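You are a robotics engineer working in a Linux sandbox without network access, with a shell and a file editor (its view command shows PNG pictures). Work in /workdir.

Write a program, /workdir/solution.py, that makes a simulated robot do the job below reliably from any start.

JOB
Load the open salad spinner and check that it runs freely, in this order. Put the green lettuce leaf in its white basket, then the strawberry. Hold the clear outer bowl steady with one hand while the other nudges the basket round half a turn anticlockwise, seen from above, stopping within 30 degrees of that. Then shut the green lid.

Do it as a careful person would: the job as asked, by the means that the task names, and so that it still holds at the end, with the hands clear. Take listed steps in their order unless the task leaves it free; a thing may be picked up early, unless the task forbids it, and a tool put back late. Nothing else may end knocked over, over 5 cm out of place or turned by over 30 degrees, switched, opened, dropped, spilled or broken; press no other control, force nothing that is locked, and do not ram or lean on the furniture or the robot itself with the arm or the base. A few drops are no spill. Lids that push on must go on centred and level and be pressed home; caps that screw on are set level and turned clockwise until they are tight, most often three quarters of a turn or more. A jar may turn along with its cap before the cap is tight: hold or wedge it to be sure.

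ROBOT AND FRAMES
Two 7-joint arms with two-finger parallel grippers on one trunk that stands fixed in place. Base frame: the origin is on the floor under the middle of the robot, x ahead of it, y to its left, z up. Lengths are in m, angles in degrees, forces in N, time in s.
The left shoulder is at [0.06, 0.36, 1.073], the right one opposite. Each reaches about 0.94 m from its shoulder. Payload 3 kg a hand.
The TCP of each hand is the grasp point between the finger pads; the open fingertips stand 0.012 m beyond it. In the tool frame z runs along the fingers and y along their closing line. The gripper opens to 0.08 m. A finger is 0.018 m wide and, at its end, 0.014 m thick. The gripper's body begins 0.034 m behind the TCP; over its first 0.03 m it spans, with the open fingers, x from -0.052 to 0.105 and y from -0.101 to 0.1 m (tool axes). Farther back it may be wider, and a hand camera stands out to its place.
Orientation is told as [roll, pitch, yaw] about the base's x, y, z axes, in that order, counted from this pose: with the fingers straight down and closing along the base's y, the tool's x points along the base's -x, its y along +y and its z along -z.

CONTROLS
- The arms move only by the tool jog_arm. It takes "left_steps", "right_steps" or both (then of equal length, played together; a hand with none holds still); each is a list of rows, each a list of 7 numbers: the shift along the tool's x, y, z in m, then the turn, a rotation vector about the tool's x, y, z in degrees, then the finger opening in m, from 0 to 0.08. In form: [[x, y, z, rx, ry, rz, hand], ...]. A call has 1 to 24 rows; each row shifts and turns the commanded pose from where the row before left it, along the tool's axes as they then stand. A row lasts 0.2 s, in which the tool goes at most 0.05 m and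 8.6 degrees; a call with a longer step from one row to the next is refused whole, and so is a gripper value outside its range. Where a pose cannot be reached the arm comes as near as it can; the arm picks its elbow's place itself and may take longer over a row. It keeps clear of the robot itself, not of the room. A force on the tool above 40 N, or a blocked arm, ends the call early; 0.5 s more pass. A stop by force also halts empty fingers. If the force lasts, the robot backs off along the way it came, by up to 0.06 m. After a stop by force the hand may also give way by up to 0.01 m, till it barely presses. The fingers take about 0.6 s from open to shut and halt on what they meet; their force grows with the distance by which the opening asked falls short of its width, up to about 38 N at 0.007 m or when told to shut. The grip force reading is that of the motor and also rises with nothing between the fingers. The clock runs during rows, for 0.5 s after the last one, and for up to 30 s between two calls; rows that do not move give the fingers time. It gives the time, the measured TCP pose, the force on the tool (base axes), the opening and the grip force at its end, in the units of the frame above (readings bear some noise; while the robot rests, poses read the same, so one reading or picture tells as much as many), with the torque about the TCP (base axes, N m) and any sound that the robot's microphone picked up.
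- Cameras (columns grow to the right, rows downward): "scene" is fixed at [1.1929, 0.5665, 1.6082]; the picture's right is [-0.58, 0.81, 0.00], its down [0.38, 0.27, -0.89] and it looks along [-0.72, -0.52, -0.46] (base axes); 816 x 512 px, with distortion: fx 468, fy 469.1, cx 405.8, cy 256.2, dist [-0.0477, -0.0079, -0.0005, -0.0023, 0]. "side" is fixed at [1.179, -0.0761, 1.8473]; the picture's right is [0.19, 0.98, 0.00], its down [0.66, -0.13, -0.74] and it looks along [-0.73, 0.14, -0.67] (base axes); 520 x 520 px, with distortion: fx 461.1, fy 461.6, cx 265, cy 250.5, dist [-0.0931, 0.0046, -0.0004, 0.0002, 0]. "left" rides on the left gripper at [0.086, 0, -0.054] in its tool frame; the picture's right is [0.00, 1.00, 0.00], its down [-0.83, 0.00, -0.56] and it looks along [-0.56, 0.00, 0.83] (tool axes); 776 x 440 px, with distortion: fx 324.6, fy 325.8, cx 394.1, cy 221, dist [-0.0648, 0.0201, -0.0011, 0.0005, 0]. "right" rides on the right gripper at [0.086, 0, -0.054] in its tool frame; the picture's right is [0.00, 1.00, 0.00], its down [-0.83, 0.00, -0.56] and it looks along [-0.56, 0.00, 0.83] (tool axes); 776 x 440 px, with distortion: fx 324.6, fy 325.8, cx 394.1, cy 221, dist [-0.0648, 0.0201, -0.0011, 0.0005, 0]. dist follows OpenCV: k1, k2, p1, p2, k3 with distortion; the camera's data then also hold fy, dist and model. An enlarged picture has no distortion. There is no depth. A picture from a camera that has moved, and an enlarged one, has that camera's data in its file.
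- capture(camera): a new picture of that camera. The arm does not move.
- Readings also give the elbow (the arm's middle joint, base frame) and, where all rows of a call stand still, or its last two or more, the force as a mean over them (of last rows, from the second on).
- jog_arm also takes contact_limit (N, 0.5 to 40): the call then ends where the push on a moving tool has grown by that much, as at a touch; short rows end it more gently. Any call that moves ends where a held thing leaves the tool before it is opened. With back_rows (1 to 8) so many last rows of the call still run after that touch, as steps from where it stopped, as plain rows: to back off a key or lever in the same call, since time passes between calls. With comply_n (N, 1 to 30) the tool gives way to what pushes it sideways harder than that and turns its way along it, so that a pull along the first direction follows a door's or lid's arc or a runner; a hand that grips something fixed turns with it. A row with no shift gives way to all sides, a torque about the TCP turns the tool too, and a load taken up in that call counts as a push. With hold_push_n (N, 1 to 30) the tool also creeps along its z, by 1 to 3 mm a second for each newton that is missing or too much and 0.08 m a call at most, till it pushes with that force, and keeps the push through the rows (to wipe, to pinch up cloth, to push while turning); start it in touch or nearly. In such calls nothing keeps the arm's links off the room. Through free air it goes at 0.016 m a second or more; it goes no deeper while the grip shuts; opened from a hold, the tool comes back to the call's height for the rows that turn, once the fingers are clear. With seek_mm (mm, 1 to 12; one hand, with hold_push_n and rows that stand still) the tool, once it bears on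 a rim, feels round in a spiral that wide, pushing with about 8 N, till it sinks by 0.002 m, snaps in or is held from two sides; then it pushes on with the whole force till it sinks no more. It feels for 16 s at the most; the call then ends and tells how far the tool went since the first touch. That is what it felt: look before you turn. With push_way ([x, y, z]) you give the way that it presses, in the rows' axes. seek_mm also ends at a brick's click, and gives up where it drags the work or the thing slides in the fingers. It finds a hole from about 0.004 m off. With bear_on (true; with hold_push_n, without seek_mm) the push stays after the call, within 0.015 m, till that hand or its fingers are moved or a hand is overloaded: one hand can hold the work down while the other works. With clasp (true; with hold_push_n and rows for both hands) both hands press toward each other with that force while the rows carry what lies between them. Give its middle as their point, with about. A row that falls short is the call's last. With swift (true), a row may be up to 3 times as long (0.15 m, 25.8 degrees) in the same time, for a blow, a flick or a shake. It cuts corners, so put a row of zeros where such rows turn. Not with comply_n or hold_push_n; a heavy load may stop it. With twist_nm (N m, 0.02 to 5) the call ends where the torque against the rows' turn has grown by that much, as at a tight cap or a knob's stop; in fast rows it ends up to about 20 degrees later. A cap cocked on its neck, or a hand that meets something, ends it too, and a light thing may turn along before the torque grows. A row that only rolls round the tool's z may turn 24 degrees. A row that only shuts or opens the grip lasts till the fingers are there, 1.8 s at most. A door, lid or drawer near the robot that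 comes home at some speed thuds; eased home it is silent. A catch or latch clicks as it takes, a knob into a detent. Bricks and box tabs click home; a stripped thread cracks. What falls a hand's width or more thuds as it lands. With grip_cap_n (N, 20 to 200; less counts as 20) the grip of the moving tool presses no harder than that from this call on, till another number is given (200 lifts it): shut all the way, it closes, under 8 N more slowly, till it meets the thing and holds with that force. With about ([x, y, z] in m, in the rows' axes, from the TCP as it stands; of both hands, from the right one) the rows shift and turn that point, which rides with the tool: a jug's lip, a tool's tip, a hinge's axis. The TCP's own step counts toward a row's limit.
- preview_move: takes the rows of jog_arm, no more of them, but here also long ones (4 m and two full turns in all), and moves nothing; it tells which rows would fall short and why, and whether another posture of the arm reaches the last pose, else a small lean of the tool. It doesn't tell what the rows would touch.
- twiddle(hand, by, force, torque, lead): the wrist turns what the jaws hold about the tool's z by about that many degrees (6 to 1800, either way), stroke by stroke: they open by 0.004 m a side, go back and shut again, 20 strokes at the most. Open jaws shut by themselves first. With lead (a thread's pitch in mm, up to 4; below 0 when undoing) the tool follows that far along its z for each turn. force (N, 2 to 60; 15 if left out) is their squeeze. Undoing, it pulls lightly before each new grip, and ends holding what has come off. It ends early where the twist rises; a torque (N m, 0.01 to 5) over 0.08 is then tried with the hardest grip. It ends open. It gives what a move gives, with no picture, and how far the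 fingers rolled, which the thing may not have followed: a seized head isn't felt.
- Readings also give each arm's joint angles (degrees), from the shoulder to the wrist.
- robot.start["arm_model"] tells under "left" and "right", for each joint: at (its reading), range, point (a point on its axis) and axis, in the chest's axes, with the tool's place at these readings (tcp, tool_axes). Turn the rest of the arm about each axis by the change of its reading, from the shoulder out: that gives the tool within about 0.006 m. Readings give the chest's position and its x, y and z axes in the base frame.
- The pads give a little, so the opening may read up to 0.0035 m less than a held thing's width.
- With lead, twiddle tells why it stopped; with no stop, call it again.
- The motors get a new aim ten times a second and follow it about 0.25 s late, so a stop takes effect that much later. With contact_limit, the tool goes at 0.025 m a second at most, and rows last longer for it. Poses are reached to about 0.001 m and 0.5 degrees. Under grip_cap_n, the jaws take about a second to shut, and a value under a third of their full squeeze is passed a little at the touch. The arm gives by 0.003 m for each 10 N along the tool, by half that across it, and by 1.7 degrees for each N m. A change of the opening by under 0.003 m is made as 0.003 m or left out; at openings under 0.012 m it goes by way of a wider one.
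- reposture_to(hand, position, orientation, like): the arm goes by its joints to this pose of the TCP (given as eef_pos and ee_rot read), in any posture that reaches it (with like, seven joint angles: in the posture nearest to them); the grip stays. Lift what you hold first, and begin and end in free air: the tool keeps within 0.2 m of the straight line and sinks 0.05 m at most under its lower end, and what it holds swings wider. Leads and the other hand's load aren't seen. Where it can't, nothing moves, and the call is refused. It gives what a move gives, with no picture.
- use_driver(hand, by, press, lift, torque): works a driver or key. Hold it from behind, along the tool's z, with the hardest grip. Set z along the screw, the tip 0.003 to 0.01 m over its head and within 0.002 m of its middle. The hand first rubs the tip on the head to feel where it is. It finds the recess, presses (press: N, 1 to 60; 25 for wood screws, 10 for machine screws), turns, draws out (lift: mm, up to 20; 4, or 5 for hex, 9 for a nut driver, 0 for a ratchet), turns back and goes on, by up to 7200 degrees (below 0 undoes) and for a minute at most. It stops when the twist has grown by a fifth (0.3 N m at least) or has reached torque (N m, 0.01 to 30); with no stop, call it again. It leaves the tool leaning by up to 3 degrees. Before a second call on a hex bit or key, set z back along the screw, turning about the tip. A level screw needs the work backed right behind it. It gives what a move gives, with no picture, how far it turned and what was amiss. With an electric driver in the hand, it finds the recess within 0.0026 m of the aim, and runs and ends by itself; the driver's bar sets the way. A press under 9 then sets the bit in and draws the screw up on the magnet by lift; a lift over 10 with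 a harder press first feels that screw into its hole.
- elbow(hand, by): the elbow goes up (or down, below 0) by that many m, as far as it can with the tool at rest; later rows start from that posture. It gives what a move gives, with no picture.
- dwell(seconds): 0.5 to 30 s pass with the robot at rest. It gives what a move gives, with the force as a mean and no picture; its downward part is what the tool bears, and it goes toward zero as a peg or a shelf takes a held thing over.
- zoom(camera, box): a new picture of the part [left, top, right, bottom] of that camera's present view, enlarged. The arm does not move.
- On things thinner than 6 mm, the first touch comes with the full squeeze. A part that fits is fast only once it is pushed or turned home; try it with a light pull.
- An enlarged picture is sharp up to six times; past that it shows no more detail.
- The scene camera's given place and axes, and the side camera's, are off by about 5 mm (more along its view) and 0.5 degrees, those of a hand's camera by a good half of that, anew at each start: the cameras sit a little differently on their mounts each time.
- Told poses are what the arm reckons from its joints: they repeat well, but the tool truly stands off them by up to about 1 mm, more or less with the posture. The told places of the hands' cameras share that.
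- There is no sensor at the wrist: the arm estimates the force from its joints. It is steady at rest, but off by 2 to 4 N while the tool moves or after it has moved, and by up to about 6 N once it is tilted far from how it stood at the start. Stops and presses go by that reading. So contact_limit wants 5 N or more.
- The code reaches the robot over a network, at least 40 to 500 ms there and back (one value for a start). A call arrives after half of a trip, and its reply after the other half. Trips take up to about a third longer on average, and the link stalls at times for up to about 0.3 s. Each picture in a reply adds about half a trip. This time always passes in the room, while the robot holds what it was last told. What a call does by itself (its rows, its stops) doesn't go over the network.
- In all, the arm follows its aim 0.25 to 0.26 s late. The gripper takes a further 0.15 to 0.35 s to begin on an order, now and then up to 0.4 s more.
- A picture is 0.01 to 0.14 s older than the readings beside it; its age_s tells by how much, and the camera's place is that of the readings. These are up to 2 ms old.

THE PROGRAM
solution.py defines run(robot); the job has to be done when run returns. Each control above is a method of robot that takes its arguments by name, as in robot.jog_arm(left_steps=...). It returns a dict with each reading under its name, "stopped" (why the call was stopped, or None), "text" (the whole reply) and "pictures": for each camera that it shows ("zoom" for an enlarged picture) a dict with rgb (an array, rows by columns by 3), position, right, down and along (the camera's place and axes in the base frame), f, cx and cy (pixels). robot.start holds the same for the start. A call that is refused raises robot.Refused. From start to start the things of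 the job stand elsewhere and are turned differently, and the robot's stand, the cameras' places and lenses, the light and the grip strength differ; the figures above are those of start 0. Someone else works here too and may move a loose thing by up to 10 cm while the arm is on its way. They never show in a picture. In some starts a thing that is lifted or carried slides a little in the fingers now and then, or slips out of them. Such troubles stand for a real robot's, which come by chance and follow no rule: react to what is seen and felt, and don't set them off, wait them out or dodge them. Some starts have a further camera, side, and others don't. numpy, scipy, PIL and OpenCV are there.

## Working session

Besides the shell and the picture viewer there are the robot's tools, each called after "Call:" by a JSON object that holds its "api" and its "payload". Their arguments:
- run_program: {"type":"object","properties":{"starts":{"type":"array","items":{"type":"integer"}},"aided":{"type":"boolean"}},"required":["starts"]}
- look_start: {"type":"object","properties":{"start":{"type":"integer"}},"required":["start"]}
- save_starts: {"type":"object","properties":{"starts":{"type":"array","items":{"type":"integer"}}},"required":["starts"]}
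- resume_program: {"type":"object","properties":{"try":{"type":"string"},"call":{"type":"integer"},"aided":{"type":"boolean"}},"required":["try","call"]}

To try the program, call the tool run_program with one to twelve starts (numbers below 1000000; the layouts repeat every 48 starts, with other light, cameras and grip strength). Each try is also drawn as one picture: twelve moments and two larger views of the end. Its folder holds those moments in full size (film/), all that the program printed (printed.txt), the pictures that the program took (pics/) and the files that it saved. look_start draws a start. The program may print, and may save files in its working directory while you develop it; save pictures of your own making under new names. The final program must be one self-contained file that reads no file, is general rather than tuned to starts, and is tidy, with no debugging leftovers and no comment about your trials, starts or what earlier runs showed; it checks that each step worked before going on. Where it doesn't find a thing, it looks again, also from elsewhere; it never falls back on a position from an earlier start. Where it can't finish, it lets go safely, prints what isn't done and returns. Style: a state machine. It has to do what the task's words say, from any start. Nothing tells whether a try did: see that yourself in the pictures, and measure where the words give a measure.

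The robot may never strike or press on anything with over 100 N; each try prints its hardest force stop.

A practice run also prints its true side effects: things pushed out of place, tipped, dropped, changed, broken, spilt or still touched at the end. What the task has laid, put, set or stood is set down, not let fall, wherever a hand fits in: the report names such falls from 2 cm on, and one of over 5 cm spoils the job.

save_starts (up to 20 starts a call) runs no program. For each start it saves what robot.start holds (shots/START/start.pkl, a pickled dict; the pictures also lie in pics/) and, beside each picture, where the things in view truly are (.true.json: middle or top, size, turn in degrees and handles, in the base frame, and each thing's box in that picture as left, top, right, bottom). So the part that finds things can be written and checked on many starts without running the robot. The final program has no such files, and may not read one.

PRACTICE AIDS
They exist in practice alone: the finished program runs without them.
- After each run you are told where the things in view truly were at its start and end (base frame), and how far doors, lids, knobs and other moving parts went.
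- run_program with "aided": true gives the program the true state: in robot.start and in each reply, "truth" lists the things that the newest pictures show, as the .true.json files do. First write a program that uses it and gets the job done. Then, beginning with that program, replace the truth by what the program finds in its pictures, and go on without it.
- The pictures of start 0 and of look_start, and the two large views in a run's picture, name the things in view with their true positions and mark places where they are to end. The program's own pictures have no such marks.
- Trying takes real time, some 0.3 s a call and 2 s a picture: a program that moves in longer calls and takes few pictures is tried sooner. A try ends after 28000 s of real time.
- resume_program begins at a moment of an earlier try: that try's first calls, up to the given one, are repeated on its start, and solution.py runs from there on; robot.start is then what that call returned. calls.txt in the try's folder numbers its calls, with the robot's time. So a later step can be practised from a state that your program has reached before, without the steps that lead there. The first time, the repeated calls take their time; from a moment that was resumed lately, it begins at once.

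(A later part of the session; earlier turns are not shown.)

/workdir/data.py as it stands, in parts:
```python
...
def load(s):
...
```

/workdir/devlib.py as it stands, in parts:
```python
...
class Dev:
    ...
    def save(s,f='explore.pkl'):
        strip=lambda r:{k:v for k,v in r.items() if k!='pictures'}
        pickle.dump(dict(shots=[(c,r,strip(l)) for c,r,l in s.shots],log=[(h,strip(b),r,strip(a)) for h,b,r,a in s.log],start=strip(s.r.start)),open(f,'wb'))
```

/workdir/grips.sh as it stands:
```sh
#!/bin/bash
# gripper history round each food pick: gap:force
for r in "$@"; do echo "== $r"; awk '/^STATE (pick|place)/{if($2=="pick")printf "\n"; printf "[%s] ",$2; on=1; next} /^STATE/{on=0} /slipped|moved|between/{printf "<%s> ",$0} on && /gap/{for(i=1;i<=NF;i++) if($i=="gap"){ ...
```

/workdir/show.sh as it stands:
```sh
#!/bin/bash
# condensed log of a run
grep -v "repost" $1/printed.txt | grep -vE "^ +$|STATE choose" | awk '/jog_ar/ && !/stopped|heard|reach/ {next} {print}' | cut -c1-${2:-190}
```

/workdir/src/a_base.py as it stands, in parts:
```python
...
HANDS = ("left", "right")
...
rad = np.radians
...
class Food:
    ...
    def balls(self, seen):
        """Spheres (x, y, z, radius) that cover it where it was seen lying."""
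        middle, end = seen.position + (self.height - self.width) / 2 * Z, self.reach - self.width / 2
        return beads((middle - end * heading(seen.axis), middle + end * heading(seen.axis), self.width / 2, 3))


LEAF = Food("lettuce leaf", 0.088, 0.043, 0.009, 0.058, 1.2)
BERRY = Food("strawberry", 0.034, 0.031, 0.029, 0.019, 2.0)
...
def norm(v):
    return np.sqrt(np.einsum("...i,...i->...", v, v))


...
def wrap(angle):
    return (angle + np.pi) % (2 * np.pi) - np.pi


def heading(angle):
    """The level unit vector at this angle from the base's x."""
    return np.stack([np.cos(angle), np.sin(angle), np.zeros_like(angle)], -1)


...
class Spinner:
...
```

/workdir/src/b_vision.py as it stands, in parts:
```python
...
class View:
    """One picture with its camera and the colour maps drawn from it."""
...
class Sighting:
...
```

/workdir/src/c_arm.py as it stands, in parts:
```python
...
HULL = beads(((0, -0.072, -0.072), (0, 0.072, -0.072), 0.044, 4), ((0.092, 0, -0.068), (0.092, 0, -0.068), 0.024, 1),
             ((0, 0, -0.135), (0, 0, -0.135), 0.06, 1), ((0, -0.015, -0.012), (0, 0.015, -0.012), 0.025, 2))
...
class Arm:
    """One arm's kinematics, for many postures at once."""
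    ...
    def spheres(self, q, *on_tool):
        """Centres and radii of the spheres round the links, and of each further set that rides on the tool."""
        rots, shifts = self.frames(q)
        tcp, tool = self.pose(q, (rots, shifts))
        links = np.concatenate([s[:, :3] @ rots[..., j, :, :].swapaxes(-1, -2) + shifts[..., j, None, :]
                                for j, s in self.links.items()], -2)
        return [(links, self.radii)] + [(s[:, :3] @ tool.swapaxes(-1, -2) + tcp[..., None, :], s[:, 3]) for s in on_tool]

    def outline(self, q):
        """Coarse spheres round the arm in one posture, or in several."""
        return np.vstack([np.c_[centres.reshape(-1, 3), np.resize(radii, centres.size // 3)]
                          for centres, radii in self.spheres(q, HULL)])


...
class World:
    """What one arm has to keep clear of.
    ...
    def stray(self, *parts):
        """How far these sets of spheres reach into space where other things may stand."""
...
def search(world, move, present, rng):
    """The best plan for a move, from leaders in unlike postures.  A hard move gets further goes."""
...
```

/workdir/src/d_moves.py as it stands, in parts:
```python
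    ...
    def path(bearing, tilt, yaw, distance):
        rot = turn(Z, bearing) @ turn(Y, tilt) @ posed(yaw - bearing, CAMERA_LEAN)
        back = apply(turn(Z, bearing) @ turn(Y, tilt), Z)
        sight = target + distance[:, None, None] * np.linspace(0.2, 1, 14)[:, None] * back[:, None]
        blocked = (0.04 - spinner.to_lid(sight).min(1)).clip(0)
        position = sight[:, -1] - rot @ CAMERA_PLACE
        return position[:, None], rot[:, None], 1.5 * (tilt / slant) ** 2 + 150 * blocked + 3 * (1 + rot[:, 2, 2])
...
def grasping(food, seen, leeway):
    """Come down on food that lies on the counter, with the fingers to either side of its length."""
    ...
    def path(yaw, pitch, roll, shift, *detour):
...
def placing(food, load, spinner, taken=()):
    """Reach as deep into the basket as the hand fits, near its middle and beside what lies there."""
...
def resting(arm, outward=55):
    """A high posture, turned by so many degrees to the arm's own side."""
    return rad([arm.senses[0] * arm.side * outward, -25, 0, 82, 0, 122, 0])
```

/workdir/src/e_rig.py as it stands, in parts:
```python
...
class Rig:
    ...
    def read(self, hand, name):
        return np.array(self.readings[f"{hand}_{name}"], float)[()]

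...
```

```bash
cd /workdir; cat > t33.py <<'EOF'
import sys,time
exec(''.join(open('src/'+f).read() for f in('a_base.py','b_vision.py','c_arm.py','d_moves.py')))
from data import load
np.set_printoptions(precision=3,suppress=True,linewidth=200)
for s in map(int,sys.argv[1:]):
    d,T=load(s); rng=np.random.default_rng(s); arms={h:Arm(h,d) for h in HANDS}; sp=Spinner(np.r_[T['c'],0],T['hinge'])
    other=dict(left='right',right='left'); rest={h:resting(arms[h]) for h in HANDS}
    for f,k in((LEAF,'leaf'),(BERRY,'berry')):
        out=[]
        for i in range(4):
            while 1:
                p=T[k]+(i>0)*rng.uniform(0.05,0.1)*heading(rng.uniform(0,6.3))
                if norm(p[:2]-sp.centre[:2])>0.125+f.length/2: break
            seen=Sighting(p,rad(T[k+'_yaw']+90),1); best=None
            for h in sorted(HANDS,key=lambda h:norm(arms[h].shoulder-p)):
                w=World(arms[h],arms[other[h]].outline(rest[other[h]]),sp,[],[T['leaf'],T['berry'],p])
                g=search(w,grasping(f,seen,0.05),rest[h],rng)
                if best is None or g.rank<best[0].rank: best=g,w
                if g.sound: break
            g,w=best
            b=f.balls(seen); ld=np.c_[(b[:,:3]-g.positions[-1])@g.rots[-1],b[:,3]]
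            pl=search(w,placing(f,ld,sp),g.postures[0],rng) if g.usable else None
            out.append('%s d%.2f s%2.0f a%3.0f p%3.0f%s%s'%(g.hand[0],norm(p[:2]-sp.centre[:2]),1000*w.stray(*w.arm.spheres(g.postures,HULL)).max(),(f is LEAF)*np.degrees(wrap(2*g.numbers[0])/2),np.degrees(g.numbers[1]),'' if g.sound else ' GRASP%.3f'%g.fault,'' if pl is None or pl.sound else ' PLACE%.3f'%pl.fault))
        print(s,k[0],' | '.join(out),flush=True)
EOF
export OMP_NUM_THREADS=1 OPENBLAS_NUM_THREADS=1; (python t33.py $(seq 0 11) > tmp/a.txt & python t33.py $(seq 12 23) > tmp/b.txt; wait); cat tmp/a.txt tmp/b.txt
```

```text
0 l r d0.39 s23 a  4 p 17 | r d0.35 s 0 a -0 p -1 | r d0.38 s22 a  4 p 18 | r d0.33 s 0 a -1 p  0
0 b l d0.22 s 9 a  0 p  4 | l d0.29 s 0 a  0 p -1 | l d0.21 s 0 a  0 p-21 | l d0.29 s 6 a  0 p  1
1 l r d0.35 s10 a -2 p -7 | r d0.32 s15 a -2 p-15 | r d0.33 s 0 a -0 p  2 | r d0.42 s11 a -1 p -5
1 b l d0.18 s 0 a  0 p-10 | l d0.16 s 0 a  0 p-23 | l d0.22 s 0 a  0 p  2 | l d0.21 s 0 a  0 p  1
2 l r d0.53 s 3 a -1 p -2 | r d0.48 s 7 a -1 p -8 | r d0.47 s14 a -2 p-10 | r d0.45 s 0 a  1 p  2
2 b l d0.24 s 0 a -0 p  8 | l d0.21 s 0 a -0 p 23 | l d0.20 s 0 a -0 p 21 | l d0.18 s 0 a -0 p-14
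3 l r d0.42 s21 a  5 p-14 | r d0.44 s 0 a -1 p -1 | r d0.44 s 0 a  0 p  0 | r d0.40 s13 a 32 p 28
3 b l d0.21 s 5 a  0 p  2 | l d0.19 s 0 a -0 p -5 | l d0.21 s 0 a  0 p -2 | l d0.29 s 2 a  0 p -0
4 l r d0.35 s51 a-13 p-21 | r d0.35 s51 a-13 p-21 | r d0.25 s 0 a -1 p -3 | r d0.30 s50 a -4 p-11
4 b l d0.29 s 0 a  0 p -4 | l d0.25 s 0 a  0 p-14 | l d0.33 s 0 a -0 p -4 | l d0.36 s 1 a -0 p  3
5 l r d0.24 s 0 a  0 p  2 | r d0.31 s 0 a  1 p  1 | r d0.28 s 0 a -0 p -2 | r d0.25 s26 a -0 p -1
5 b l d0.33 s 3 a -0 p -7 | l d0.36 s 0 a -0 p -1 | l d0.39 s 0 a -0 p-18 | l d0.42 s11 a -0 p-15
6 l r d0.27 s43 a 28 p-31 | r d0.23 s32 a 43 p 53 | r d0.31 s19 a  2 p 23 | r d0.27 s36 a-10 p-19
6 b l d0.29 s 0 a  0 p  6 | l d0.31 s 0 a -0 p  7 | l d0.28 s 0 a  0 p  6 | l d0.37 s 0 a  0 p  5
7 l r d0.55 s26 a -5 p-17 | r d0.48 s 0 a -0 p  1 | r d0.46 s 0 a  1 p  1 | r d0.59 s15 a -1 p -8
7 b l d0.28 s 8 a  0 p  2 | l d0.37 s 1 a  0 p -2 | l d0.21 s10 a -0 p 34 | l d0.31 s 0 a  0 p  4
8 l r d0.39 s20 a  1 p -1 | r d0.35 s 0 a  1 p -1 | r d0.34 s45 a -3 p-10 | r d0.39 s 0 a -0 p  2
8 b l d0.49 s 0 a -0 p -0 | l d0.41 s 0 a -0 p  1 | l d0.56 s 2 a -0 p -8 | l d0.45 s 2 a -0 p -2
9 l r d0.33 s21 a  4 p 16 | r d0.33 s33 a  6 p 19 | r d0.36 s30 a  5 p 18 | r d0.33 s32 a  6 p 20
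9 b l d0.39 s 0 a  0 p  2 | l d0.34 s 0 a  0 p  2 | l d0.37 s 0 a  0 p  2 | l d0.46 s 0 a  0 p  4
10 l r d0.30 s 0 a -1 p  3 | r d0.23 s 0 a  1 p -0 | r d0.36 s20 a -4 p-14 | r d0.33 s16 a -4 p-14
10 b l d0.29 s 0 a  0 p-18 | l d0.38 s 0 a -0 p -1 | l d0.22 s 0 a  0 p-30 | l d0.25 s 0 a  0 p-28
11 l r d0.35 s23 a  4 p-17 | r d0.37 s33 a  5 p-19 | r d0.39 s22 a  4 p-17 | r d0.34 s 0 a  0 p  3
11 b l d0.20 s 0 a -0 p -9 | l d0.23 s10 a  0 p  6 | l d0.18 s 0 a -0 p-24 | l d0.23 s 2 a -0 p  2
12 l r d0.30 s51 a -9 p-19 | r d0.25 s28 a -3 p-11 | r d0.23 s 0 a -1 p -2 | r d0.29 s 0 a -0 p -2
12 b l d0.28 s 0 a  0 p -2 | l d0.25 s 2 a  0 p -4 | l d0.26 s 0 a  0 p  7 | l d0.25 s 4 a  0 p -3
13 l r d0.20 s35 a 19 p-32 | r d0.23 s 0 a  2 p 35 | r d0.27 s31 a 13 p 38 | r d0.26 s14 a  1 p-32
13 b l d0.28 s 0 a  0 p -0 | l d0.31 s 0 a -0 p  0 | l d0.21 s 0 a -0 p -1 | l d0.30 s 0 a  0 p -2
14 l r d0.27 s 0 a  1 p  4 | r d0.34 s 0 a  0 p  2 | r d0.26 s 0 a -1 p  6 | r d0.22 s 0 a  4 p-10
14 b l d0.23 s 6 a  0 p -1 | l d0.31 s 6 a  0 p -5 | l d0.29 s 4 a  0 p -7 | l d0.16 s17 a  0 p-24
15 l r d0.24 s 4 a -0 p  4 | r d0.18 s42 a  8 p 10 | r d0.27 s 0 a  1 p  1 | r d0.22 s 1 a  0 p -1
15 b l d0.35 s 6 a -0 p  1 | l d0.40 s 0 a -0 p  4 | l d0.36 s 8 a -0 p -5 | l d0.29 s 3 a -0 p 35
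16 l r d0.24 s 0 a -1 p -1 | r d0.20 s 0 a  2 p -5 | r d0.33 s 0 a  0 p -0 | r d0.33 s 0 a  1 p  1
16 b l d0.43 s 3 a  0 p-10 | l d0.37 s 0 a  0 p -0 | l d0.49 s 4 a  0 p-10 | l d0.40 s 0 a  0 p -2
17 l r d0.35 s 0 a -1 p  1 | r d0.28 s 0 a -0 p  2 | r d0.31 s 0 a -1 p  1 | r d0.36 s 0 a -1 p -1
17 b l d0.34 s35 a -0 p 48 | l d0.42 s17 a -0 p 40 | l d0.35 s16 a -0 p 46 | l d0.31 s53 a -0 p 59 GRASP0.011
18 l l d0.31 s33 a  5 p-14 | l d0.40 s30 a  5 p-18 | l d0.25 s31 a  5 p 17 | l d0.36 s31 a  5 p-17
18 b l d0.30 s 6 a -0 p-24 | l d0.28 s17 a -0 p 49 | l d0.30 s 5 a -0 p 43 | l d0.34 s11 a -0 p 36
19 l r d0.22 s19 a  8 p  3 | r d0.30 s 3 a  0 p -4 | r d0.20 s38 a -3 p  9 | r d0.20 s39 a -4 p  8
19 b l d0.49 s 1 a -0 p-12 | l d0.45 s 0 a -0 p -5 | l d0.55 s 2 a -0 p-21 | l d0.50 s 0 a -0 p-26
20 l r d0.41 s51 a 15 p 21 | r d0.48 s49 a  5 p 14 | r d0.46 s29 a  5 p 17 | r d0.44 s51 a 15 p 22
20 b l d0.52 s 0 a -0 p -1 | l d0.49 s 0 a -0 p  3 | l d0.44 s 0 a -0 p  2 | l d0.60 s 1 a -0 p -3
21 l r d0.47 s42 a -6 p-18 | r d0.40 s21 a -3 p-13 | r d0.50 s34 a -4 p-13 | r d0.53 s50 a-10 p-18
21 b l d0.23 s43 a  0 p 57 GRASP0.003 | l d0.21 s52 a -0 p 12 GRASP0.002 | l d0.27 s16 a -0 p 47 | l d0.30 s38 a -0 p  7
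22 l r d0.42 s 0 a -0 p  2 | r d0.49 s 9 a -1 p -7 | r d0.40 s 0 a -1 p  2 | r d0.33 s 0 a  2 p -1
22 b l d0.27 s 3 a -0 p-20 | l d0.30 s 8 a -0 p-27 | l d0.21 s18 a  0 p 47 | l d0.32 s 0 a -0 p -1
23 l r d0.26 s 0 a -1 p  0 | r d0.29 s 0 a  1 p -1 | r d0.22 s 0 a -5 p 15 | r d0.33 s 0 a  1 p  2
23 b l d0.44 s 3 a  0 p -1 | l d0.52 s 5 a  0 p -6 | l d0.48 s 6 a  0 p-13 | l d0.43 s 0 a  0 p  2
```

Call:
{"api": "run_program", "payload": {"starts": [3,8,10,11,12,14], "aided": true}}

```text
start 3: the program ran to its end; ended at 288 s after 162 calls; force stops 0; side effects: none; picture: runs/040_start3/film.png
truly, at the start (base frame, m): lettuce leaf middle [0.786, -0.505, 0.904], turned 25.0 degrees; salad spinner basket top [0.718, -0.092, 0.916], turned -173.0 degrees; strawberry middle [0.75, 0.118, 0.914], turned 75.0 degrees; salad spinner middle [0.719, -0.099, 0.964], turned -173.0 degrees; salad spinner basket middle [0.718, -0.092, 0.947], turned to -0.0 degrees (shut 0.0, open 360.0); salad spinner lid middle [0.739, -0.263, 1.158], turned to 105.0 degrees (shut 0.0, open 105.0)
truly, at the end (base frame, m): lettuce leaf middle [0.692, -0.071, 0.92], turned -58.0 degrees; salad spinner middle [0.718, -0.1, 0.964], turned -173.0 degrees; salad spinner basket middle [0.717, -0.092, 0.947], turned to 179.0 degrees (shut 0.0, open 360.0); salad spinner lid middle [0.717, -0.09, 1.029], turned to -0.0 degrees (shut 0.0, open 105.0); food dehydrator heat dial middle [0.21, 0.916, 1.137], turned to 0.0 degrees (shut 0.0, open 180.0)
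truly, parts that move: salad spinner basket turns from 0 (shut) to 360 (open) degrees: -0 at the start, -0.2 to -0 on the way, -0.2 at the end; salad spinner lid turns from 0 (shut) to 105 (open) degrees: 105 at the start, -0 to 105 on the way, -0 at the end; salad spinner crank turns from 0 (shut) to 360 (open) degrees: -0 at the start, -0 to 0.2 on the way, 0.2 at the end; cutlery top drawer slides from 0 (shut) to 380 (open) mm: 0 at the start, 0 to 0 on the way, 0 at the end; salad spinner basket turns from 0 (shut) to 360 (open) degrees: -0.2 at the start, -0.5 to 178 on the way, 177.9 at the end; salad spinner basket turns from 0 (shut) to 360 (open) degrees: 178.2 at the start, 178.2 to 178.3 on the way, 178.3 at the end; salad spinner basket turns from 0 (shut) to 360 (open) degrees: 178.6 at the start, 178.6 to 178.6 on the way, 178.6 at the end; salad spinner basket turns from 0 (shut) to 360 (open) degrees: 178.9 at the start, 178.9 to 178.9 on the way, 178.9 at the end
retire 281.7
       282.6 left repost at [0.2377 0.6139 1.4673] off [ 0.  -0.3  0.1] F [ 1.3 -0.4  0.7] gap 0.0149/0.0147 0.0 N 
       284.6 right repost at [ 0.6641 -0.3958  1.4007] off [-0.6 -0.6  0.6] F [-0.6 -0.6  1.3] gap 0.0618/0.0620 0.1 N 
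       286.4 right repost at [ 0.4632 -0.586   1.4505] off [-0.3 -0.3 -0.4] F [-1.8  0.2 -0.6] gap 0.0618/0.0620 0.1 N 
       288.2 right repost at [ 0.2375 -0.6138  1.4675] off [-0.6 -0.2  0.2] F [-1.3 -0.6  0.1] gap 0.0618/0.0620 0.0 N 
The job is done.
                                                                                                                                                                                                                                                                                                                                                                                                                                                                                                                                                                                                                                                                                                                                                                                                                                                                                                                                                                                                                                                                                                                                                                                                                                                                                                                                                                                                                                                                                                                                                                                                                                                                                                                                                                                                                                                                                                                                                                            
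STATES survey pick place inspect pick place inspect hold nudge inspect shut check_lid retire

start 8: the program ran to its end; ended at 333 s after 163 calls; force stops 0; side effects: none; picture: runs/040_start8/film.png
truly, at the start (base frame, m): lettuce leaf middle [0.557, -0.333, 0.904], turned 147.0 degrees; salad spinner basket top [0.669, 0.039, 0.916], turned 169.0 degrees; strawberry middle [0.622, 0.523, 0.914], turned 170.0 degrees; salad spinner middle [0.668, 0.032, 0.964], turned 169.0 degrees; salad spinner basket middle [0.669, 0.039, 0.947], turned to -0.0 degrees (shut 0.0, open 360.0); salad spinner lid middle [0.637, -0.131, 1.158], turned to 105.0 degrees (shut 0.0, open 105.0)
truly, at the end (base frame, m): lettuce leaf middle [0.63, 0.042, 0.92], turned -6.0 degrees; salad spinner basket top [0.671, 0.045, 0.916], turned -10.0 degrees; salad spinner middle [0.67, 0.038, 0.964], turned 169.0 degrees; salad spinner basket middle [0.671, 0.045, 0.947], turned to 180.8 degrees (shut 0.0, open 360.0); salad spinner lid middle [0.671, 0.047, 1.029], turned to -0.0 degrees (shut 0.0, open 105.0)
truly, parts that move: salad spinner basket turns from 0 (shut) to 360 (open) degrees: -0 at the start, -0 to 180.2 on the way, 180.2 at the end; salad spinner lid turns from 0 (shut) to 105 (open) degrees: 105 at the start, -0 to 105 on the way, -0 at the end; salad spinner crank turns from 0 (shut) to 360 (open) degrees: -0 at the start, -0.2 to -0 on the way, -0.1 at the end; food dehydrator heat dial turns from 0 (shut) to 180 (open) degrees: 0 at the start, 0 to 0 on the way, 0 at the end; food dehydrator door turns from 0 (shut) to 110 (open) degrees: 0 at the start, 0 to 0 on the way, 0 at the end; cutlery top drawer slides from 0 (shut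) to 380 (open) mm: 0 at the start, 0 to 0 on the way, 0 at the end; salad spinner basket turns from 0 (shut) to 360 (open) degrees: 0 at the start, -0.3 to 180.4 on the way, 180 at the end; salad spinner basket turns from 0 (shut) to 360 (open) degrees: 180.6 at the start, 180.6 to 180.6 on the way, 180.6 at the end
3072] off [-0.6 -0.4  0.6] F [0.4 0.9 0.2] gap 0.0619/0.0618 0.0 N 
    lid angle 3.0000000000000004
STATE retire 325.2
       328.0 left repost at [0.6467 0.3547 1.3749] off [-0.5 -0.1  0.1] F [-1.1  1.8  0.6] gap 0.0619/0.0618 0.1 N 
       330.4 left repost at [0.467  0.5639 1.4309] off [-0.1 -0.3  0.1] F [-0.6  0.2 -0.1] gap 0.0619/0.0618 0.1 N 
       332.9 left repost at [0.2376 0.614  1.4676] off [-0.1  0.1  0.3] F [-0.3  1.4  0.9] gap 0.0619/0.0618 0.1 N 
The job is done.
                                                                                                                                                                                                                                                                                                                                                                                                                                                                                                                                                                                                                                                                                                                                                                                                                                                                                                                                                                                                                                                                                                                                                                                                                                                                                                                                                                                                                                                                                                                                                                                                                                                            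                                                                                                                                                                                                                                                                                                                
STATES survey pick place inspect pick place recover survey place inspect hold nudge inspect shut check_lid retire

start 10: the program ran to its end; ended at 424 s after 223 calls; force stops 0; side effects: none; picture: runs/040_start10/film.png
truly, at the start (base frame, m): lettuce leaf middle [0.553, -0.31, 0.904], turned 113.0 degrees; salad spinner basket top [0.649, -0.029, 0.916], turned 38.0 degrees; strawberry middle [0.518, 0.229, 0.914], turned 103.0 degrees; salad spinner middle [0.644, -0.023, 0.964], turned 38.0 degrees; salad spinner basket middle [0.649, -0.029, 0.947], turned to -0.0 degrees (shut 0.0, open 360.0); salad spinner lid middle [0.542, 0.107, 1.158], turned to 105.0 degrees (shut 0.0, open 105.0); salad spinner crank middle [0.52, 0.135, 1.103], turned to -0.0 degrees (shut 0.0, open 360.0)
truly, at the end (base frame, m): lettuce leaf middle [0.637, -0.068, 0.92], turned -97.0 degrees; strawberry middle [0.593, -0.013, 0.928], turned 133.0 degrees; salad spinner middle [0.643, -0.024, 0.964], turned 38.0 degrees; salad spinner basket middle [0.648, -0.03, 0.947], turned to 170.9 degrees (shut 0.0, open 360.0); salad spinner lid middle [0.649, -0.031, 1.029], turned to -0.0 degrees (shut 0.0, open 105.0)
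truly, parts that move: salad spinner basket turns from 0 (shut) to 360 (open) degrees: -0 at the start, -0 to 0.2 on the way, 0.2 at the end; salad spinner lid turns from 0 (shut) to 105 (open) degrees: 105 at the start, -0 to 105 on the way, -0 at the end; salad spinner crank turns from 0 (shut) to 360 (open) degrees: -0 at the start, -0 to -0 on the way, 0 at the end; cutlery top drawer slides from 0 (shut) to 380 (open) mm: 0 at the start, 0 to 0 on the way, 0 at the end; cutlery second drawer slides from 0 (shut) to 380 (open) mm: 0 at the start, 0 to 0 on the way, 0 at the end; salad spinner basket turns from 0 (shut) to 360 (open) degrees: -0 at the start, -0 to 170.9 on the way, 170.9 at the end; salad spinner basket turns from 0 (shut) to 360 (open) degrees: 0.2 at the start, 0.1 to 171 on the way, 171 at the end; salad spinner basket turns from 0 (shut) to 360 (open) degrees: 57.3 at the start, 57.3 to 170.9 on the way, 170.9 at the end
416.0 left repost at [0.2376 0.6137 1.467 ] off [-0.2 -0.1 -0.1] F [-0.9  1.   0.3] gap 0.0149/0.0149 0.0 N 
       418.7 right repost at [ 0.6395 -0.3351  1.3517] off [-0.1  0.5  0.3] F [ 1.2 -0.4 -2. ] gap 0.0619/0.0619 0.0 N 
       421.4 right repost at [ 0.4739 -0.5499  1.4151] off [ 1.4  0.5 -0.3] F [ 1.6  2.3 -0.3] gap 0.0619/0.0619 0.0 N 
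       423.4 right repost at [ 0.2385 -0.614   1.4663] off [ 0.8  0.1 -0.8] F [ 3.1 -0.5 -1.6] gap 0.0619/0.0619 0.1 N 
The job is done.
                                                                                                                                                                                                                                                                                                                                                                                                                                                                                                                                                                                                                                                                                                                                                                                                                                                                                                                                                                                                                                                                                                                                                                                                                                                                                                                                                                                                                                                                                                                                                                                                                                                                                                                                                                                                                                                                                                                                                                            
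STATES survey pick place inspect pick recover survey pick place inspect hold nudge inspect shut check_lid retire

start 11: the program ran to its end; ended at 298 s after 163 calls; force stops 0; side effects: none; picture: runs/040_start11/film.png
truly, at the start (base frame, m): lettuce leaf middle [0.678, -0.366, 0.904], turned 23.0 degrees; salad spinner basket top [0.632, -0.023, 0.916], turned 91.0 degrees; strawberry middle [0.554, 0.161, 0.914], turned 70.0 degrees; salad spinner middle [0.624, -0.023, 0.964], turned 91.0 degrees; salad spinner basket middle [0.632, -0.023, 0.947], turned to 0.0 degrees (shut 0.0, open 360.0); salad spinner lid middle [0.459, -0.026, 1.158], turned to 105.0 degrees (shut 0.0, open 105.0); salad spinner crank middle [0.423, -0.027, 1.103], turned to 0.0 degrees (shut 0.0, open 360.0)
truly, at the end (base frame, m): lettuce leaf middle [0.664, 0.0, 0.92], turned -150.0 degrees; salad spinner middle [0.628, -0.024, 0.964], turned 90.0 degrees; salad spinner basket middle [0.635, -0.024, 0.947], turned to 182.0 degrees (shut 0.0, open 360.0); salad spinner lid middle [0.637, -0.024, 1.029], turned to -0.0 degrees (shut 0.0, open 105.0)
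truly, parts that move: salad spinner basket turns from 0 (shut) to 360 (open) degrees: 0 at the start, 0 to 0 on the way, 0 at the end; salad spinner lid turns from 0 (shut) to 105 (open) degrees: 105 at the start, -0 to 105 on the way, -0 at the end; salad spinner crank turns from 0 (shut) to 360 (open) degrees: 0 at the start, 0 to 0.2 on the way, 0.2 at the end; cutlery top drawer slides from 0 (shut) to 380 (open) mm: 0 at the start, 0 to 0 on the way, 0 at the end; salad spinner basket turns from 0 (shut) to 360 (open) degrees: 0 at the start, -0.1 to 182.1 on the way, 182.1 at the end; salad spinner basket turns from 0 (shut) to 360 (open) degrees: 182.1 at the start, 182.1 to 182.1 on the way, 182.1 at the end; salad spinner basket turns from 0 (shut) to 360 (open) degrees: 182 at the start, 182 to 182 on the way, 182 at the end; salad spinner basket turns from 0 (shut) to 360 (open) degrees: 182 at the start, 182 to 182 on the way, 182 at the end
0
STATE retire 291.9
       292.8 left repost at [0.2379 0.614  1.4675] off [0.3 0.2 0.4] F [ 1.3  0.3 -0.3] gap 0.0000/0.0000 20.6 N 
       294.4 right repost at [ 0.6263 -0.3195  1.3899] off [-0.8 -1.9  0.6] F [0.2 0.6 1. ] gap 0.0619/0.0619 0.0 N 
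       296.0 right repost at [ 0.4646 -0.5401  1.4433] off [-1.2 -0.4 -0.2] F [ 1.2  1.  -0.2] gap 0.0619/0.0619 0.1 N 
       298.4 right repost at [ 0.2382 -0.6144  1.467 ] off [ 0.5 -0.5 -0. ] F [0.7 0.  0.3] gap 0.0619/0.0619 0.1 N 
The job is done.
                                                                                                                                                                                                                                                                                                                                                                                                                                                                                                                                                                                                                                                                                                                                                                                                                                                                                                                                                                                                                                                                                                                                                                                                                                                                                                                                                                                                                                                                                                                                                                                                                                                                                                                                                                                                                                                                                                                                                                            
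STATES survey pick place inspect pick place inspect hold nudge inspect shut check_lid retire

start 12: the program ran to its end; ended at 346 s after 178 calls; force stops 0; side effects: none; picture: runs/040_start12/film.png
truly, at the start (base frame, m): lettuce leaf middle [0.776, -0.225, 0.904], turned 149.0 degrees; salad spinner basket top [0.663, 0.057, 0.916], turned 99.0 degrees; strawberry middle [0.733, 0.329, 0.914], turned 82.0 degrees; salad spinner middle [0.656, 0.056, 0.964], turned 99.0 degrees; salad spinner basket middle [0.663, 0.057, 0.947], turned to -0.0 degrees (shut 0.0, open 360.0); salad spinner lid middle [0.492, 0.031, 1.158], turned to 105.0 degrees (shut 0.0, open 105.0); salad spinner crank middle [0.457, 0.025, 1.103], turned to -0.0 degrees (shut 0.0, open 360.0)
truly, at the end (base frame, m): lettuce leaf middle [0.677, 0.02, 0.92], turned 52.0 degrees; salad spinner middle [0.658, 0.055, 0.964], turned 98.0 degrees; salad spinner basket middle [0.665, 0.056, 0.947], turned to 179.3 degrees (shut 0.0, open 360.0); salad spinner lid middle [0.667, 0.056, 1.029], turned to -0.0 degrees (shut 0.0, open 105.0)
truly, parts that move: salad spinner basket turns from 0 (shut) to 360 (open) degrees: -0 at the start, -0 to -0 on the way, 0 at the end; salad spinner lid turns from 0 (shut) to 105 (open) degrees: 105 at the start, -0 to 105 on the way, -0 at the end; salad spinner crank turns from 0 (shut) to 360 (open) degrees: -0 at the start, -0.3 to -0 on the way, -0.3 at the end; cutlery top drawer slides from 0 (shut) to 380 (open) mm: 0 at the start, 0 to 0 on the way, 0 at the end; salad spinner basket turns from 0 (shut) to 360 (open) degrees: 0.2 at the start, 0.2 to 0.2 on the way, 0.2 at the end; salad spinner basket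 turns from 0 (shut) to 360 (open) degrees: 0.2 at the start, 0.1 to 0.2 on the way, 0.1 at the end; salad spinner basket turns from 0 (shut) to 360 (open) degrees: 0.1 at the start, -0.2 to 179.5 on the way, 179.3 at the end; salad spinner basket turns from 0 (shut) to 360 (open) degrees: 179.2 at the start, 179.2 to 179.2 on the way, 179.2 at the end
.2
       341.3 left repost at [0.6259 0.3666 1.3934] off [-0.4  0.6 -0.4] F [ 1.2 -2.3  2.6] gap 0.0619/0.0620 0.0 N 
       343.3 left repost at [0.4525 0.5623 1.445 ] off [-0.5  0.6  0.3] F [ 0.6 -1.8  1.5] gap 0.0619/0.0620 0.1 N 
       345.0 left repost at [0.2375 0.6141 1.4672] off [-0.1  0.2  0.2] F [ 1.  -2.9  1.2] gap 0.0619/0.0620 0.0 N 
       345.9 right repost at [ 0.2376 -0.6138  1.4672] off [-0.1  0.1  0.1] F [0.4 0.3 1.5] gap 0.0148/0.0149 0.0 N 
The job is done.
                                                                                                                                                                                                                                                                                                                                                                                                                                                                                                                                                                                                                                                                                                                                                                                                                                                                                                                                                                                                                                                                                                                                                                                                                                                                                                                                                                                                                                                                                                                                                                                                                        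                                                                                                                                                                                                                                                                                                                                                    
STATES survey pick place inspect pick place recover survey place inspect hold nudge inspect shut check_lid retire

start 14: the program ran to its end; ended at 329 s after 156 calls; force stops 0; side effects: none; picture: runs/040_start14/film.png
truly, at the start (base frame, m): lettuce leaf middle [0.552, -0.157, 0.904], turned 94.0 degrees; salad spinner basket top [0.614, 0.11, 0.916], turned 94.0 degrees; strawberry middle [0.731, 0.312, 0.914], turned 108.0 degrees; salad spinner middle [0.607, 0.109, 0.964], turned 94.0 degrees; salad spinner basket middle [0.614, 0.11, 0.947], turned to -0.0 degrees (shut 0.0, open 360.0); salad spinner lid middle [0.442, 0.097, 1.158], turned to 105.0 degrees (shut 0.0, open 105.0); salad spinner crank middle [0.406, 0.094, 1.103], turned to -0.0 degrees (shut 0.0, open 360.0)
truly, at the end (base frame, m): strawberry middle [0.636, 0.128, 0.93], turned -128.0 degrees; salad spinner middle [0.614, 0.109, 0.964], turned 93.0 degrees; salad spinner basket middle [0.621, 0.109, 0.947], turned to 181.8 degrees (shut 0.0, open 360.0); salad spinner lid middle [0.623, 0.109, 1.029], turned to -0.0 degrees (shut 0.0, open 105.0)
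truly, parts that move: salad spinner basket turns from 0 (shut) to 360 (open) degrees: -0 at the start, -0 to -0 on the way, 0 at the end; salad spinner lid turns from 0 (shut) to 105 (open) degrees: 105 at the start, -0 to 105 on the way, -0 at the end; salad spinner crank turns from 0 (shut) to 360 (open) degrees: -0 at the start, -0.1 to 0.1 on the way, -0.1 at the end; basin cupboard left door turns from 0 (shut) to 102 (open) degrees: 0 at the start, 0 to 0 on the way, 0 at the end; cutlery top drawer slides from 0 (shut) to 380 (open) mm: 0 at the start, 0 to 0 on the way, 0 at the end; salad spinner basket turns from 0 (shut) to 360 (open) degrees: 0.3 at the start, 0.3 to 0.3 on the way, 0.3 at the end; salad spinner basket turns from 0 (shut) to 360 (open) degrees: 0.3 at the start, 0.3 to 0.3 on the way, 0.3 at the end; salad spinner basket turns from 0 (shut) to 360 (open) degrees: 0.3 at the start, 0.3 to 0.3 on the way, 0.3 at the end
320.9
       323.4 left repost at [0.5924 0.3438 1.3352] off [-0.2 -0.1  0.5] F [ 0.3  0.5 -2.3] gap 0.0621/0.0620 0.0 N 
       326.0 left repost at [0.4596 0.5331 1.397 ] off [0.1 0.1 0.4] F [ 0.5  1.3 -1.3] gap 0.0621/0.0620 0.2 N 
       328.0 left repost at [0.2384 0.6135 1.467 ] off [ 0.5 -0.3 -0.1] F [ 0.5  0.5 -1.1] gap 0.0621/0.0620 0.1 N 
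       329.1 right repost at [ 0.2379 -0.6139  1.4671] off [0.  0.1 0. ] F [ 0.3  0.5 -0.9] gap 0.0150/0.0149 0.0 N 
The job is done.
                                                                                                                                                                                                                                                                                                                                                                                                                                                                                                                                                                                                                                                                                                                                                                                                                                                                                                                                                                                                                                                                                                                                                                                                                                                                                                                                                                                                                                                                                                                                                                                                                                                                                                                                                                                                                                                                                                                                                                            
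STATES survey pick place inspect pick place recover survey place inspect hold nudge inspect shut check_lid retire
```

```bash
cd /workdir; for s in 3 8 10 11 12 14; do echo "== $s"; grep -B4 -A3 -E "^[a-z_]+: " runs/040_start$s/printed.txt | cut -c1-210; done; ./grips.sh runs/040_start*
```

```text
== 3
== 8
       152.5 left jog_ar at [0.6218 0.5147 1.0276] off [ 0.2 -0.2  0.3] F [0.2 0.6 0.7] gap 0.0297/0.0293 1.8 N 
STATE place 152.5
       154.2 left repost at [0.6939 0.2659 1.0474] off [-0.2 -0.4 -0.3] F [ 0.1  1.6 -0.1] gap 0.0297/0.0293 2.3 N 
       156.0 left repost at [0.6583 0.0555 1.071 ] off [10.8 27.9 -3. ] F [-0.6 -0.8  1. ] gap 0.0294/0.0293 1.0 N stopped (left hand): the held thing left the tool; the commanded pose is now the measured 
place: stopped (left hand): the held thing left the tool; the commanded pose is now the measured one
STATE recover 156.0
        truth strawberry ([0.66, 0.059, 1.064], 77.0, 12)
STATE survey 156.0
== 10
       143.5 left jog_ar at [0.5179 0.2289 0.9192] off [ 0.2  0.3 -0.1] F [ 0.6 -0.3  1. ] gap 0.0316/0.0313 2.3 N 
       145.7 left jog_ar at [0.5295 0.2486 0.9895] off [ -7.5 -10.7 -33.4] F [ 0.1 -1.1  1.1] gap 0.0309/0.0313 0.1 N stopped in row 8 (left hand): the held thing left the tool; the commanded pose is now the 
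       147.9 left jog_ar at [0.5366 0.2593 1.0237] off [-0.5  0.   0.8] F [ 0.7 -0.1  0.7] gap 0.0309/0.0313 0.0 N 
        truth strawberry ([0.541, 0.23, 0.913], 51.0, 88)
pick: the strawberry has slipped out
STATE recover 147.9
STATE survey 147.9
    spinner score 1.03
== 11
== 12
       167.8 left jog_ar at [0.7338 0.3295 0.9197] off [ 0.2 -0.1  0.2] F [-0.1 -0.8  1. ] gap 0.0302/0.0298 2.2 N 
       170.5 left jog_ar at [0.7292 0.3272 1.0319] off [ 0.5 -0.2  0.5] F [ 0.6 -0.8 -2.1] gap 0.0302/0.0298 2.1 N 
STATE place 170.5
       172.8 left repost at [0.6865 0.1354 1.1219] off [-0.1  0.2 -0. ] F [-0.3 -0.3  0.5] gap 0.0299/0.0298 1.2 N stopped (left hand): the held thing left the tool; the commanded pose is now the measured 
place: stopped (left hand): the held thing left the tool; the commanded pose is now the measured one
STATE recover 172.8
        truth strawberry ([0.685, 0.133, 1.115], 82.0, 11)
STATE survey 172.8
== 14
       140.5 left jog_ar at [0.7292 0.3115 0.9197] off [-0.4 -0.1  0.2] F [0.6 1.4 0.2] gap 0.0284/0.0280 2.8 N 
       143.4 left jog_ar at [0.7221 0.3095 1.0213] off [ 0.3 -0.1  0.3] F [-0.9  1.4 -1.2] gap 0.0284/0.0280 2.8 N 
STATE place 143.4
       145.6 left repost at [0.7041 0.2377 1.0841] off [-0.4 -0.4  0.8] F [ 0.2  1.5 -2.8] gap 0.0282/0.0280 1.4 N stopped (left hand): the held thing left the tool; the commanded pose is now the measured 
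place: stopped (left hand): the held thing left the tool; the commanded pose is now the measured one
STATE recover 145.6
        truth strawberry ([0.705, 0.237, 1.078], 79.0, 4)
        truth strawberry ([0.706, 0.237, 1.078], 79.0, 4)
== runs/040_start10

[pick] 43.2:0.5 48.1:0.0 45.1:0.2 42.6:1.2 47.5:0.1 44.5:0.2 42.1:2.7 42.1:2.2 [place] r42.1:2.1 r42.1:2.2 r42.1:2.1 42.1:2.2 
[pick] 32.4:1.1 37.4:0.0 34.3:0.0 31.9:2.0 36.9:0.0 33.9:0.1 31.6:2.3 30.9:0.1 30.9:0.0 <pick: the strawberry has slipped out> 
[pick] 30.1:1.0 35.1:0.0 32.1:0.0 29.5:1.3 34.7:0.0 31.6:0.0 29.3:1.9 34.2:0.1 31.2:0.0 29.0:3.2 29.0:3.1 [place] r29.0:3.4 r29.0:3.2 r29.0:2.9 r29.0:3.2 r29.0:2.8 r29.0:3.2 r29.0:3.2 29.0:2.8 40.9:0.0 40.9:0.1 
== runs/040_start11

[pick] 43.2:0.8 48.2:0.1 45.1:0.0 42.7:1.2 47.5:0.0 44.6:0.1 42.2:1.2 47.3:0.1 44.2:0.1 42.0:2.6 42.0:2.7 [place] r42.0:2.4 r42.0:2.8 r42.0:2.5 r42.0:2.6 42.0:2.8 
[pick] 34.3:0.3 39.1:0.0 36.2:0.0 33.6:1.7 38.4:0.1 35.5:0.1 33.1:2.1 33.1:1.7 [place] r33.1:1.8 r33.1:1.9 r33.1:1.9 33.1:1.6 45.1:0.0 45.1:0.0 
== runs/040_start12

[pick] 42.5:0.5 47.2:0.1 44.3:0.1 41.8:1.1 46.4:0.0 43.6:0.1 41.0:1.9 41.0:1.1 41.0:1.5 [place] r41.0:1.7 r41.0:1.9 r41.0:1.7 r41.0:1.7 41.0:1.7 
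[pick] 31.0:0.7 36.0:0.1 33.1:0.0 30.2:1.2 35.3:0.1 32.4:0.1 30.2:2.2 30.2:2.1 [place] r29.9:1.2 [place] r29.9:1.2 r29.9:1.1 29.9:1.0 41.8:0.0 41.8:0.1 
== runs/040_start14

[pick] 43.2:0.9 48.3:0.1 45.2:0.0 42.7:2.0 42.7:1.0 [place] r42.7:1.6 r42.7:1.5 r42.7:1.1 r42.7:2.1 42.7:1.1 
[pick] 29.1:0.6 34.2:0.0 31.1:0.1 28.6:1.6 33.7:0.0 30.6:0.1 28.4:2.8 28.4:2.8 [place] r28.2:1.4 [place] r28.2:1.5 r28.2:2.0 r28.2:2.1 28.1:1.3 40.1:0.1 40.1:0.1 
== runs/040_start3

[pick] 43.2:0.8 48.3:0.1 45.1:0.1 42.7:1.5 42.7:1.3 [place] r42.7:2.2 r42.7:1.4 r42.7:1.8 42.7:1.4 
[pick] 33.2:0.4 38.1:0.0 35.1:0.1 32.4:2.1 32.4:2.0 [place] r32.4:1.6 r32.4:1.2 r32.4:1.8 32.4:2.5 44.6:0.1 44.6:0.1 
== runs/040_start8

[pick] 43.1:1.0 48.2:0.1 45.1:0.1 42.6:1.7 42.6:1.3 [place] r42.6:2.0 r42.6:1.0 r42.6:1.9 r42.6:1.2 42.6:1.6 
[pick] 31.1:0.3 36.1:0.1 33.0:0.0 30.5:1.3 35.3:0.1 32.5:0.0 30.0:1.5 35.0:0.1 31.9:0.1 29.7:2.7 29.7:1.8 [place] r29.7:2.3 r29.4:1.0 [place] r29.4:1.7 29.4:1.4 41.4:0.0 41.4:0.1 
```

```bash
cd /workdir; ./show.sh runs/040_start3 170 | sed -n 1,24p
```

```text
        truth leaf ([0.786, -0.505, 0.904], 25.0, 0) | strawberry ([0.75, 0.118, 0.914], 75.0, 0) | spinner ([0.719, -0.099, 0.964], -173.0, 0) | basket -0.0 | lid 105.0
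STATE survey 0.0
    spinner score 2.91
    spinner [ 0.7168 -0.0921] -82.5 ERR [-1.2 -0.1] 0.2
    food lettuce leaf [ 0.7825 -0.4971] -65 w 4.06 eyes 4 ERR [-3.5  7.9] -0
    food strawberry [0.752  0.1159] 0 w 3.73 eyes 4 ERR [ 2.  -2.1] 0
STATE pick 0.0
    plan grasping right cost 1.77 fault 0.0000 [ 0.092 -0.268  0.    -0.    -0.008 -0.009  0.007] [-45.  37.  48.  89. -45.  63.  76.]
    plan placing right cost 1.42 fault 0.0006 [ 0.683  0.055 -0.29   0.008  0.002  0.96 ] [ -6.  42.  51.  66. -48.  89.   0.]
    food lettuce leaf [ 0.7836 -0.5001] -66 w 0.85 eyes 1 ERR [-2.4  4.9] -1
    plan grasping right cost 1.39 fault 0.0000 [ 0.092 -0.268  0.    -0.    -0.008 -0.009  0.007] [-42.  36.  44.  89. -42.  62.  75.]
    food lettuce leaf [ 0.7848 -0.5028] -66 w 0.80 eyes 1 ERR [-1.2  2.2] -1
STATE place 60.7
        truth leaf ([0.745, -0.109, 1.101], 126.0, 25)
    ring score 0.43
    spinner [ 0.716  -0.0926] -82.5 ERR [-2.  -0.6] 0.2
    plan placing right cost 1.20 fault 0.0013 [ 0.683  0.055 -0.29   0.008  0.002  0.96 ] [ -5.  41.  49.  66. -46.  88.   0.]
        truth leaf ([0.744, -0.109, 0.948], 126.0, 25)
STATE inspect 79.9
    plan looking right cost 0.57 fault 0.0000 [-1.297  0.082  1.949  0.28 ] [ -0.  43.  53.  68. -60.  97. -64.]
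        truth leaf ([0.744, -0.112, 0.92], 123.0, 0)
    ring score 0.75
    spinner [ 0.717  -0.0927] -82.5 ERR [-1.  -0.7] 0.2
    lid score 0.00
```

```bash
cd /workdir; cp solution.py tmp/dev_040.py; cat > solution.py <<'EOF'
def run(robot):
    def show(r): print(r['time_s'], r['left_eef_pos'], r['left_ee_rot'], r['left_finger_gap'], r['left_grasp_force'], r['stopped'], [l for l in r['text'].split('\n') if not l.startswith(('left_','right_','chest','time'))])
    show(robot.jog_arm(left_steps=[[0,0,0,0,0,0,0.04]]*3))
    show(robot.twiddle(hand='left', by=-20, force=4, lead=-1))
    show(robot.jog_arm(left_steps=[[0,0,0,0,0,0,0.05]]*3))
EOF
```

```text
(no output)
```

Call:
{"api": "resume_program", "payload": {"try": "runs/036_start13", "call": 77, "aided": true}}

```text
start 13: the program ran to its end; ended at 147 s after 3 calls; force stops 0; side effects: strawberry broken; picture: runs/041_start13/film.png
truly, at the start (base frame, m): lettuce leaf middle [0.805, -0.265, 0.904], turned 96.0 degrees; salad spinner basket top [0.781, -0.065, 0.916], turned -177.0 degrees; strawberry middle [0.683, 0.195, 0.914], turned 88.0 degrees; salad spinner middle [0.781, -0.072, 0.964], turned -177.0 degrees; salad spinner basket middle [0.781, -0.065, 0.947], turned to -0.0 degrees (shut 0.0, open 360.0); salad spinner lid middle [0.791, -0.238, 1.158], turned to 105.0 degrees (shut 0.0, open 105.0)
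truly, at the end (base frame, m): lettuce leaf middle [0.823, -0.06, 0.92], turned -172.0 degrees; salad spinner basket top [0.781, -0.065, 0.916], turned -177.0 degrees; strawberry middle [0.647, 0.153, 0.914], turned 99.0 degrees; salad spinner middle [0.781, -0.072, 0.964], turned -177.0 degrees; salad spinner basket middle [0.781, -0.065, 0.947], turned to 0.0 degrees (shut 0.0, open 360.0); salad spinner lid middle [0.791, -0.238, 1.158], turned to 105.0 degrees (shut 0.0, open 105.0); soda carafe middle [0.986, 0.13, 0.995], turned -90.0 degrees; soda carafe middle [0.986, 0.02, 0.995], turned -90.0 degrees; cream jug middle [0.995, 0.336, 0.975], turned -70.0 degrees; crown cap middle [0.963, -0.117, 0.908], turned 90.0 degrees; crown cap middle [0.963, -0.163, 0.908], turned 90.0 degrees; crown cap tin middle [0.986, -0.14, 0.91], turned 94.0 degrees
truly, parts that move: salad spinner basket turns from 0 (shut) to 360 (open) degrees: -0 at the start, -0 to -0 on the way, 0 at the end; salad spinner lid turns from 0 (shut) to 105 (open) degrees: 105 at the start, 105 to 105 on the way, 105 at the end
139.5 [0.6477, 0.1507, 0.9195] [0.4, 0.4, -40.8] 0.0401 0.0 None ["left joints allow a turn about the tool's z of: [220.0, -140.0]"]
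145.2 [0.6476, 0.1507, 0.9195] [0.3, 0.4, -20.9] 0.0348 0.0 None ['fingers rolled: -20.0', 'strokes: 1']
146.9 [0.6474, 0.1506, 0.9194] [0.5, 0.0, -20.9] 0.0497 0.1 None ["left joints allow a turn about the tool's z of: [240.0, -120.0]"]
```

```bash
cd /workdir; python - <<'EOF'
import json,glob,re
import numpy as np
for f in glob.glob('shots/4/pics/*.true.json')[:1]+glob.glob('shots/8/pics/*scene.true.json'):
    for t in json.load(open(f))['things']:
        if t['name']=='strawberry': print(t)
# grip gap against the angle between the closing line and the berry's yaw
for r in sorted(glob.glob('runs/03[2469]_start*')+glob.glob('runs/040_start*')):
    yaw=None; g=None; last=None; st=None
    for l in open(r+'/printed.txt'):
        m=re.search(r'strawberry \(\[(.*?)\], (\S+), (\d+)',l)
        if m and float(m[1].split(',')[2])<0.918: yaw,tilt=float(m[2]),int(m[3])
        if 'food ' in l: food=l.split()[1]
        m=re.search(r'plan grasping (\w+) cost \S+ fault 0.000\d \[ ?(\S+) +(\S+)',l)
        if m: g=(np.degrees(float(m[2])),np.degrees(float(m[3])))
        m=re.search(r'gap ([\d.]+)/([\d.]+) ([\d.]+) N',l)
        if m and float(m[3])>1.3 and 0.026<float(m[1])<0.036 and food=='strawberry' and st=='pick': last=(float(m[1])*1000,float(m[3]))
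        if l.startswith('STATE') :
            if st=='pick' and last: print(r[5:],'rel %.0f'%((g[0]-yaw+90)%180-90),'tilt',tilt,'pitch %.0f'%g[1],last,l.split()[1]); last=None
            st=l.split()[1]
EOF
python - <<'EOF'
from PIL import Image
import glob
W=Image.new('RGB',(1500,600))
import json,numpy as np,sys
sys.path.insert(0,'/workdir/tmp')
import dev_040 as S
k=0
for r in ['039_start4','040_start10','040_start11','040_start14','040_start3','039_start8']:
  for f in sorted(glob.glob('/workdir/runs/%s/pics/*left.png'%r)):
    j=json.load(open(f[:-4]+'.json'))
    if j['position'][2]>1.04: continue
    im=Image.open(f).convert('RGB'); j['rgb']=np.array(im); v=S.View(j)
    ys,xs=np.nonzero(v.red[150:340,280:500])
    if len(ys)<800 or k>=10: continue
    x,y=int(xs.mean())+280,int(ys.mean())+150
    W.paste(im.crop((x-75,y-75,x+75,y+75)).resize((300,300),Image.LANCZOS),(300*(k%5),300*(k//5))); k+=1
    if r=='039_start4': break
W.save('/workdir/tmp/v1.png')
EOF
```

```text
{'name': 'strawberry', 'centre': [0.588, 0.298, 0.914], 'size': [0.03, 0.034, 0.029], 'yaw': -34.0, 'tilt': 0, 'foot_top_z': [0.9, 0.929], 'box': [344, 246, 355, 255]}
{'name': 'strawberry', 'centre': [0.622, 0.523, 0.914], 'size': [0.03, 0.034, 0.029], 'yaw': 170.0, 'tilt': 0, 'foot_top_z': [0.9, 0.929], 'box': [626, 446, 649, 467]}
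032_start5 rel 64 tilt 0 pitch -10 (28.6, 3.4) place
036_start1 rel -64 tilt 0 pitch -11 (28.400000000000002, 3.0) place
036_start17 rel 51 tilt 0 pitch 47 (29.2, 3.6) place
036_start18 rel 72 tilt 0 pitch 23 (27.7, 4.9) place
036_start21 rel -40 tilt 0 pitch 54 (31.5, 3.2) place
036_start7 rel 80 tilt 0 pitch -1 (28.2, 2.5) place
039_start0 rel -74 tilt 0 pitch 3 (28.7, 2.9) place
039_start13 rel 53 tilt 0 pitch -0 (29.5, 2.3) place
039_start4 rel 46 tilt 0 pitch -2 (30.3, 3.3) place
039_start8 rel 52 tilt 0 pitch -0 (29.7, 2.1) place
039_start8 rel 40 tilt 48 pitch -5 (32.2, 2.3) recover
039_start8 rel -45 tilt 58 pitch -2 (32.2, 2.2) recover
039_start9 rel -33 tilt 0 pitch 3 (33.099999999999994, 2.7) place
040_start10 rel 11 tilt 88 pitch -18 (31.6, 2.3) recover
040_start10 rel 35 tilt 88 pitch -17 (29.0, 3.1) place
040_start11 rel -7 tilt 0 pitch -24 (33.099999999999994, 1.7) place
040_start12 rel -52 tilt 0 pitch -3 (30.200000000000003, 2.1) place
040_start14 rel -84 tilt 0 pitch -3 (28.400000000000002, 2.8) place
040_start3 rel -40 tilt 0 pitch 2 (32.4, 2.0) place
040_start8 rel 53 tilt 0 pitch -1 (29.7, 1.8) place
```

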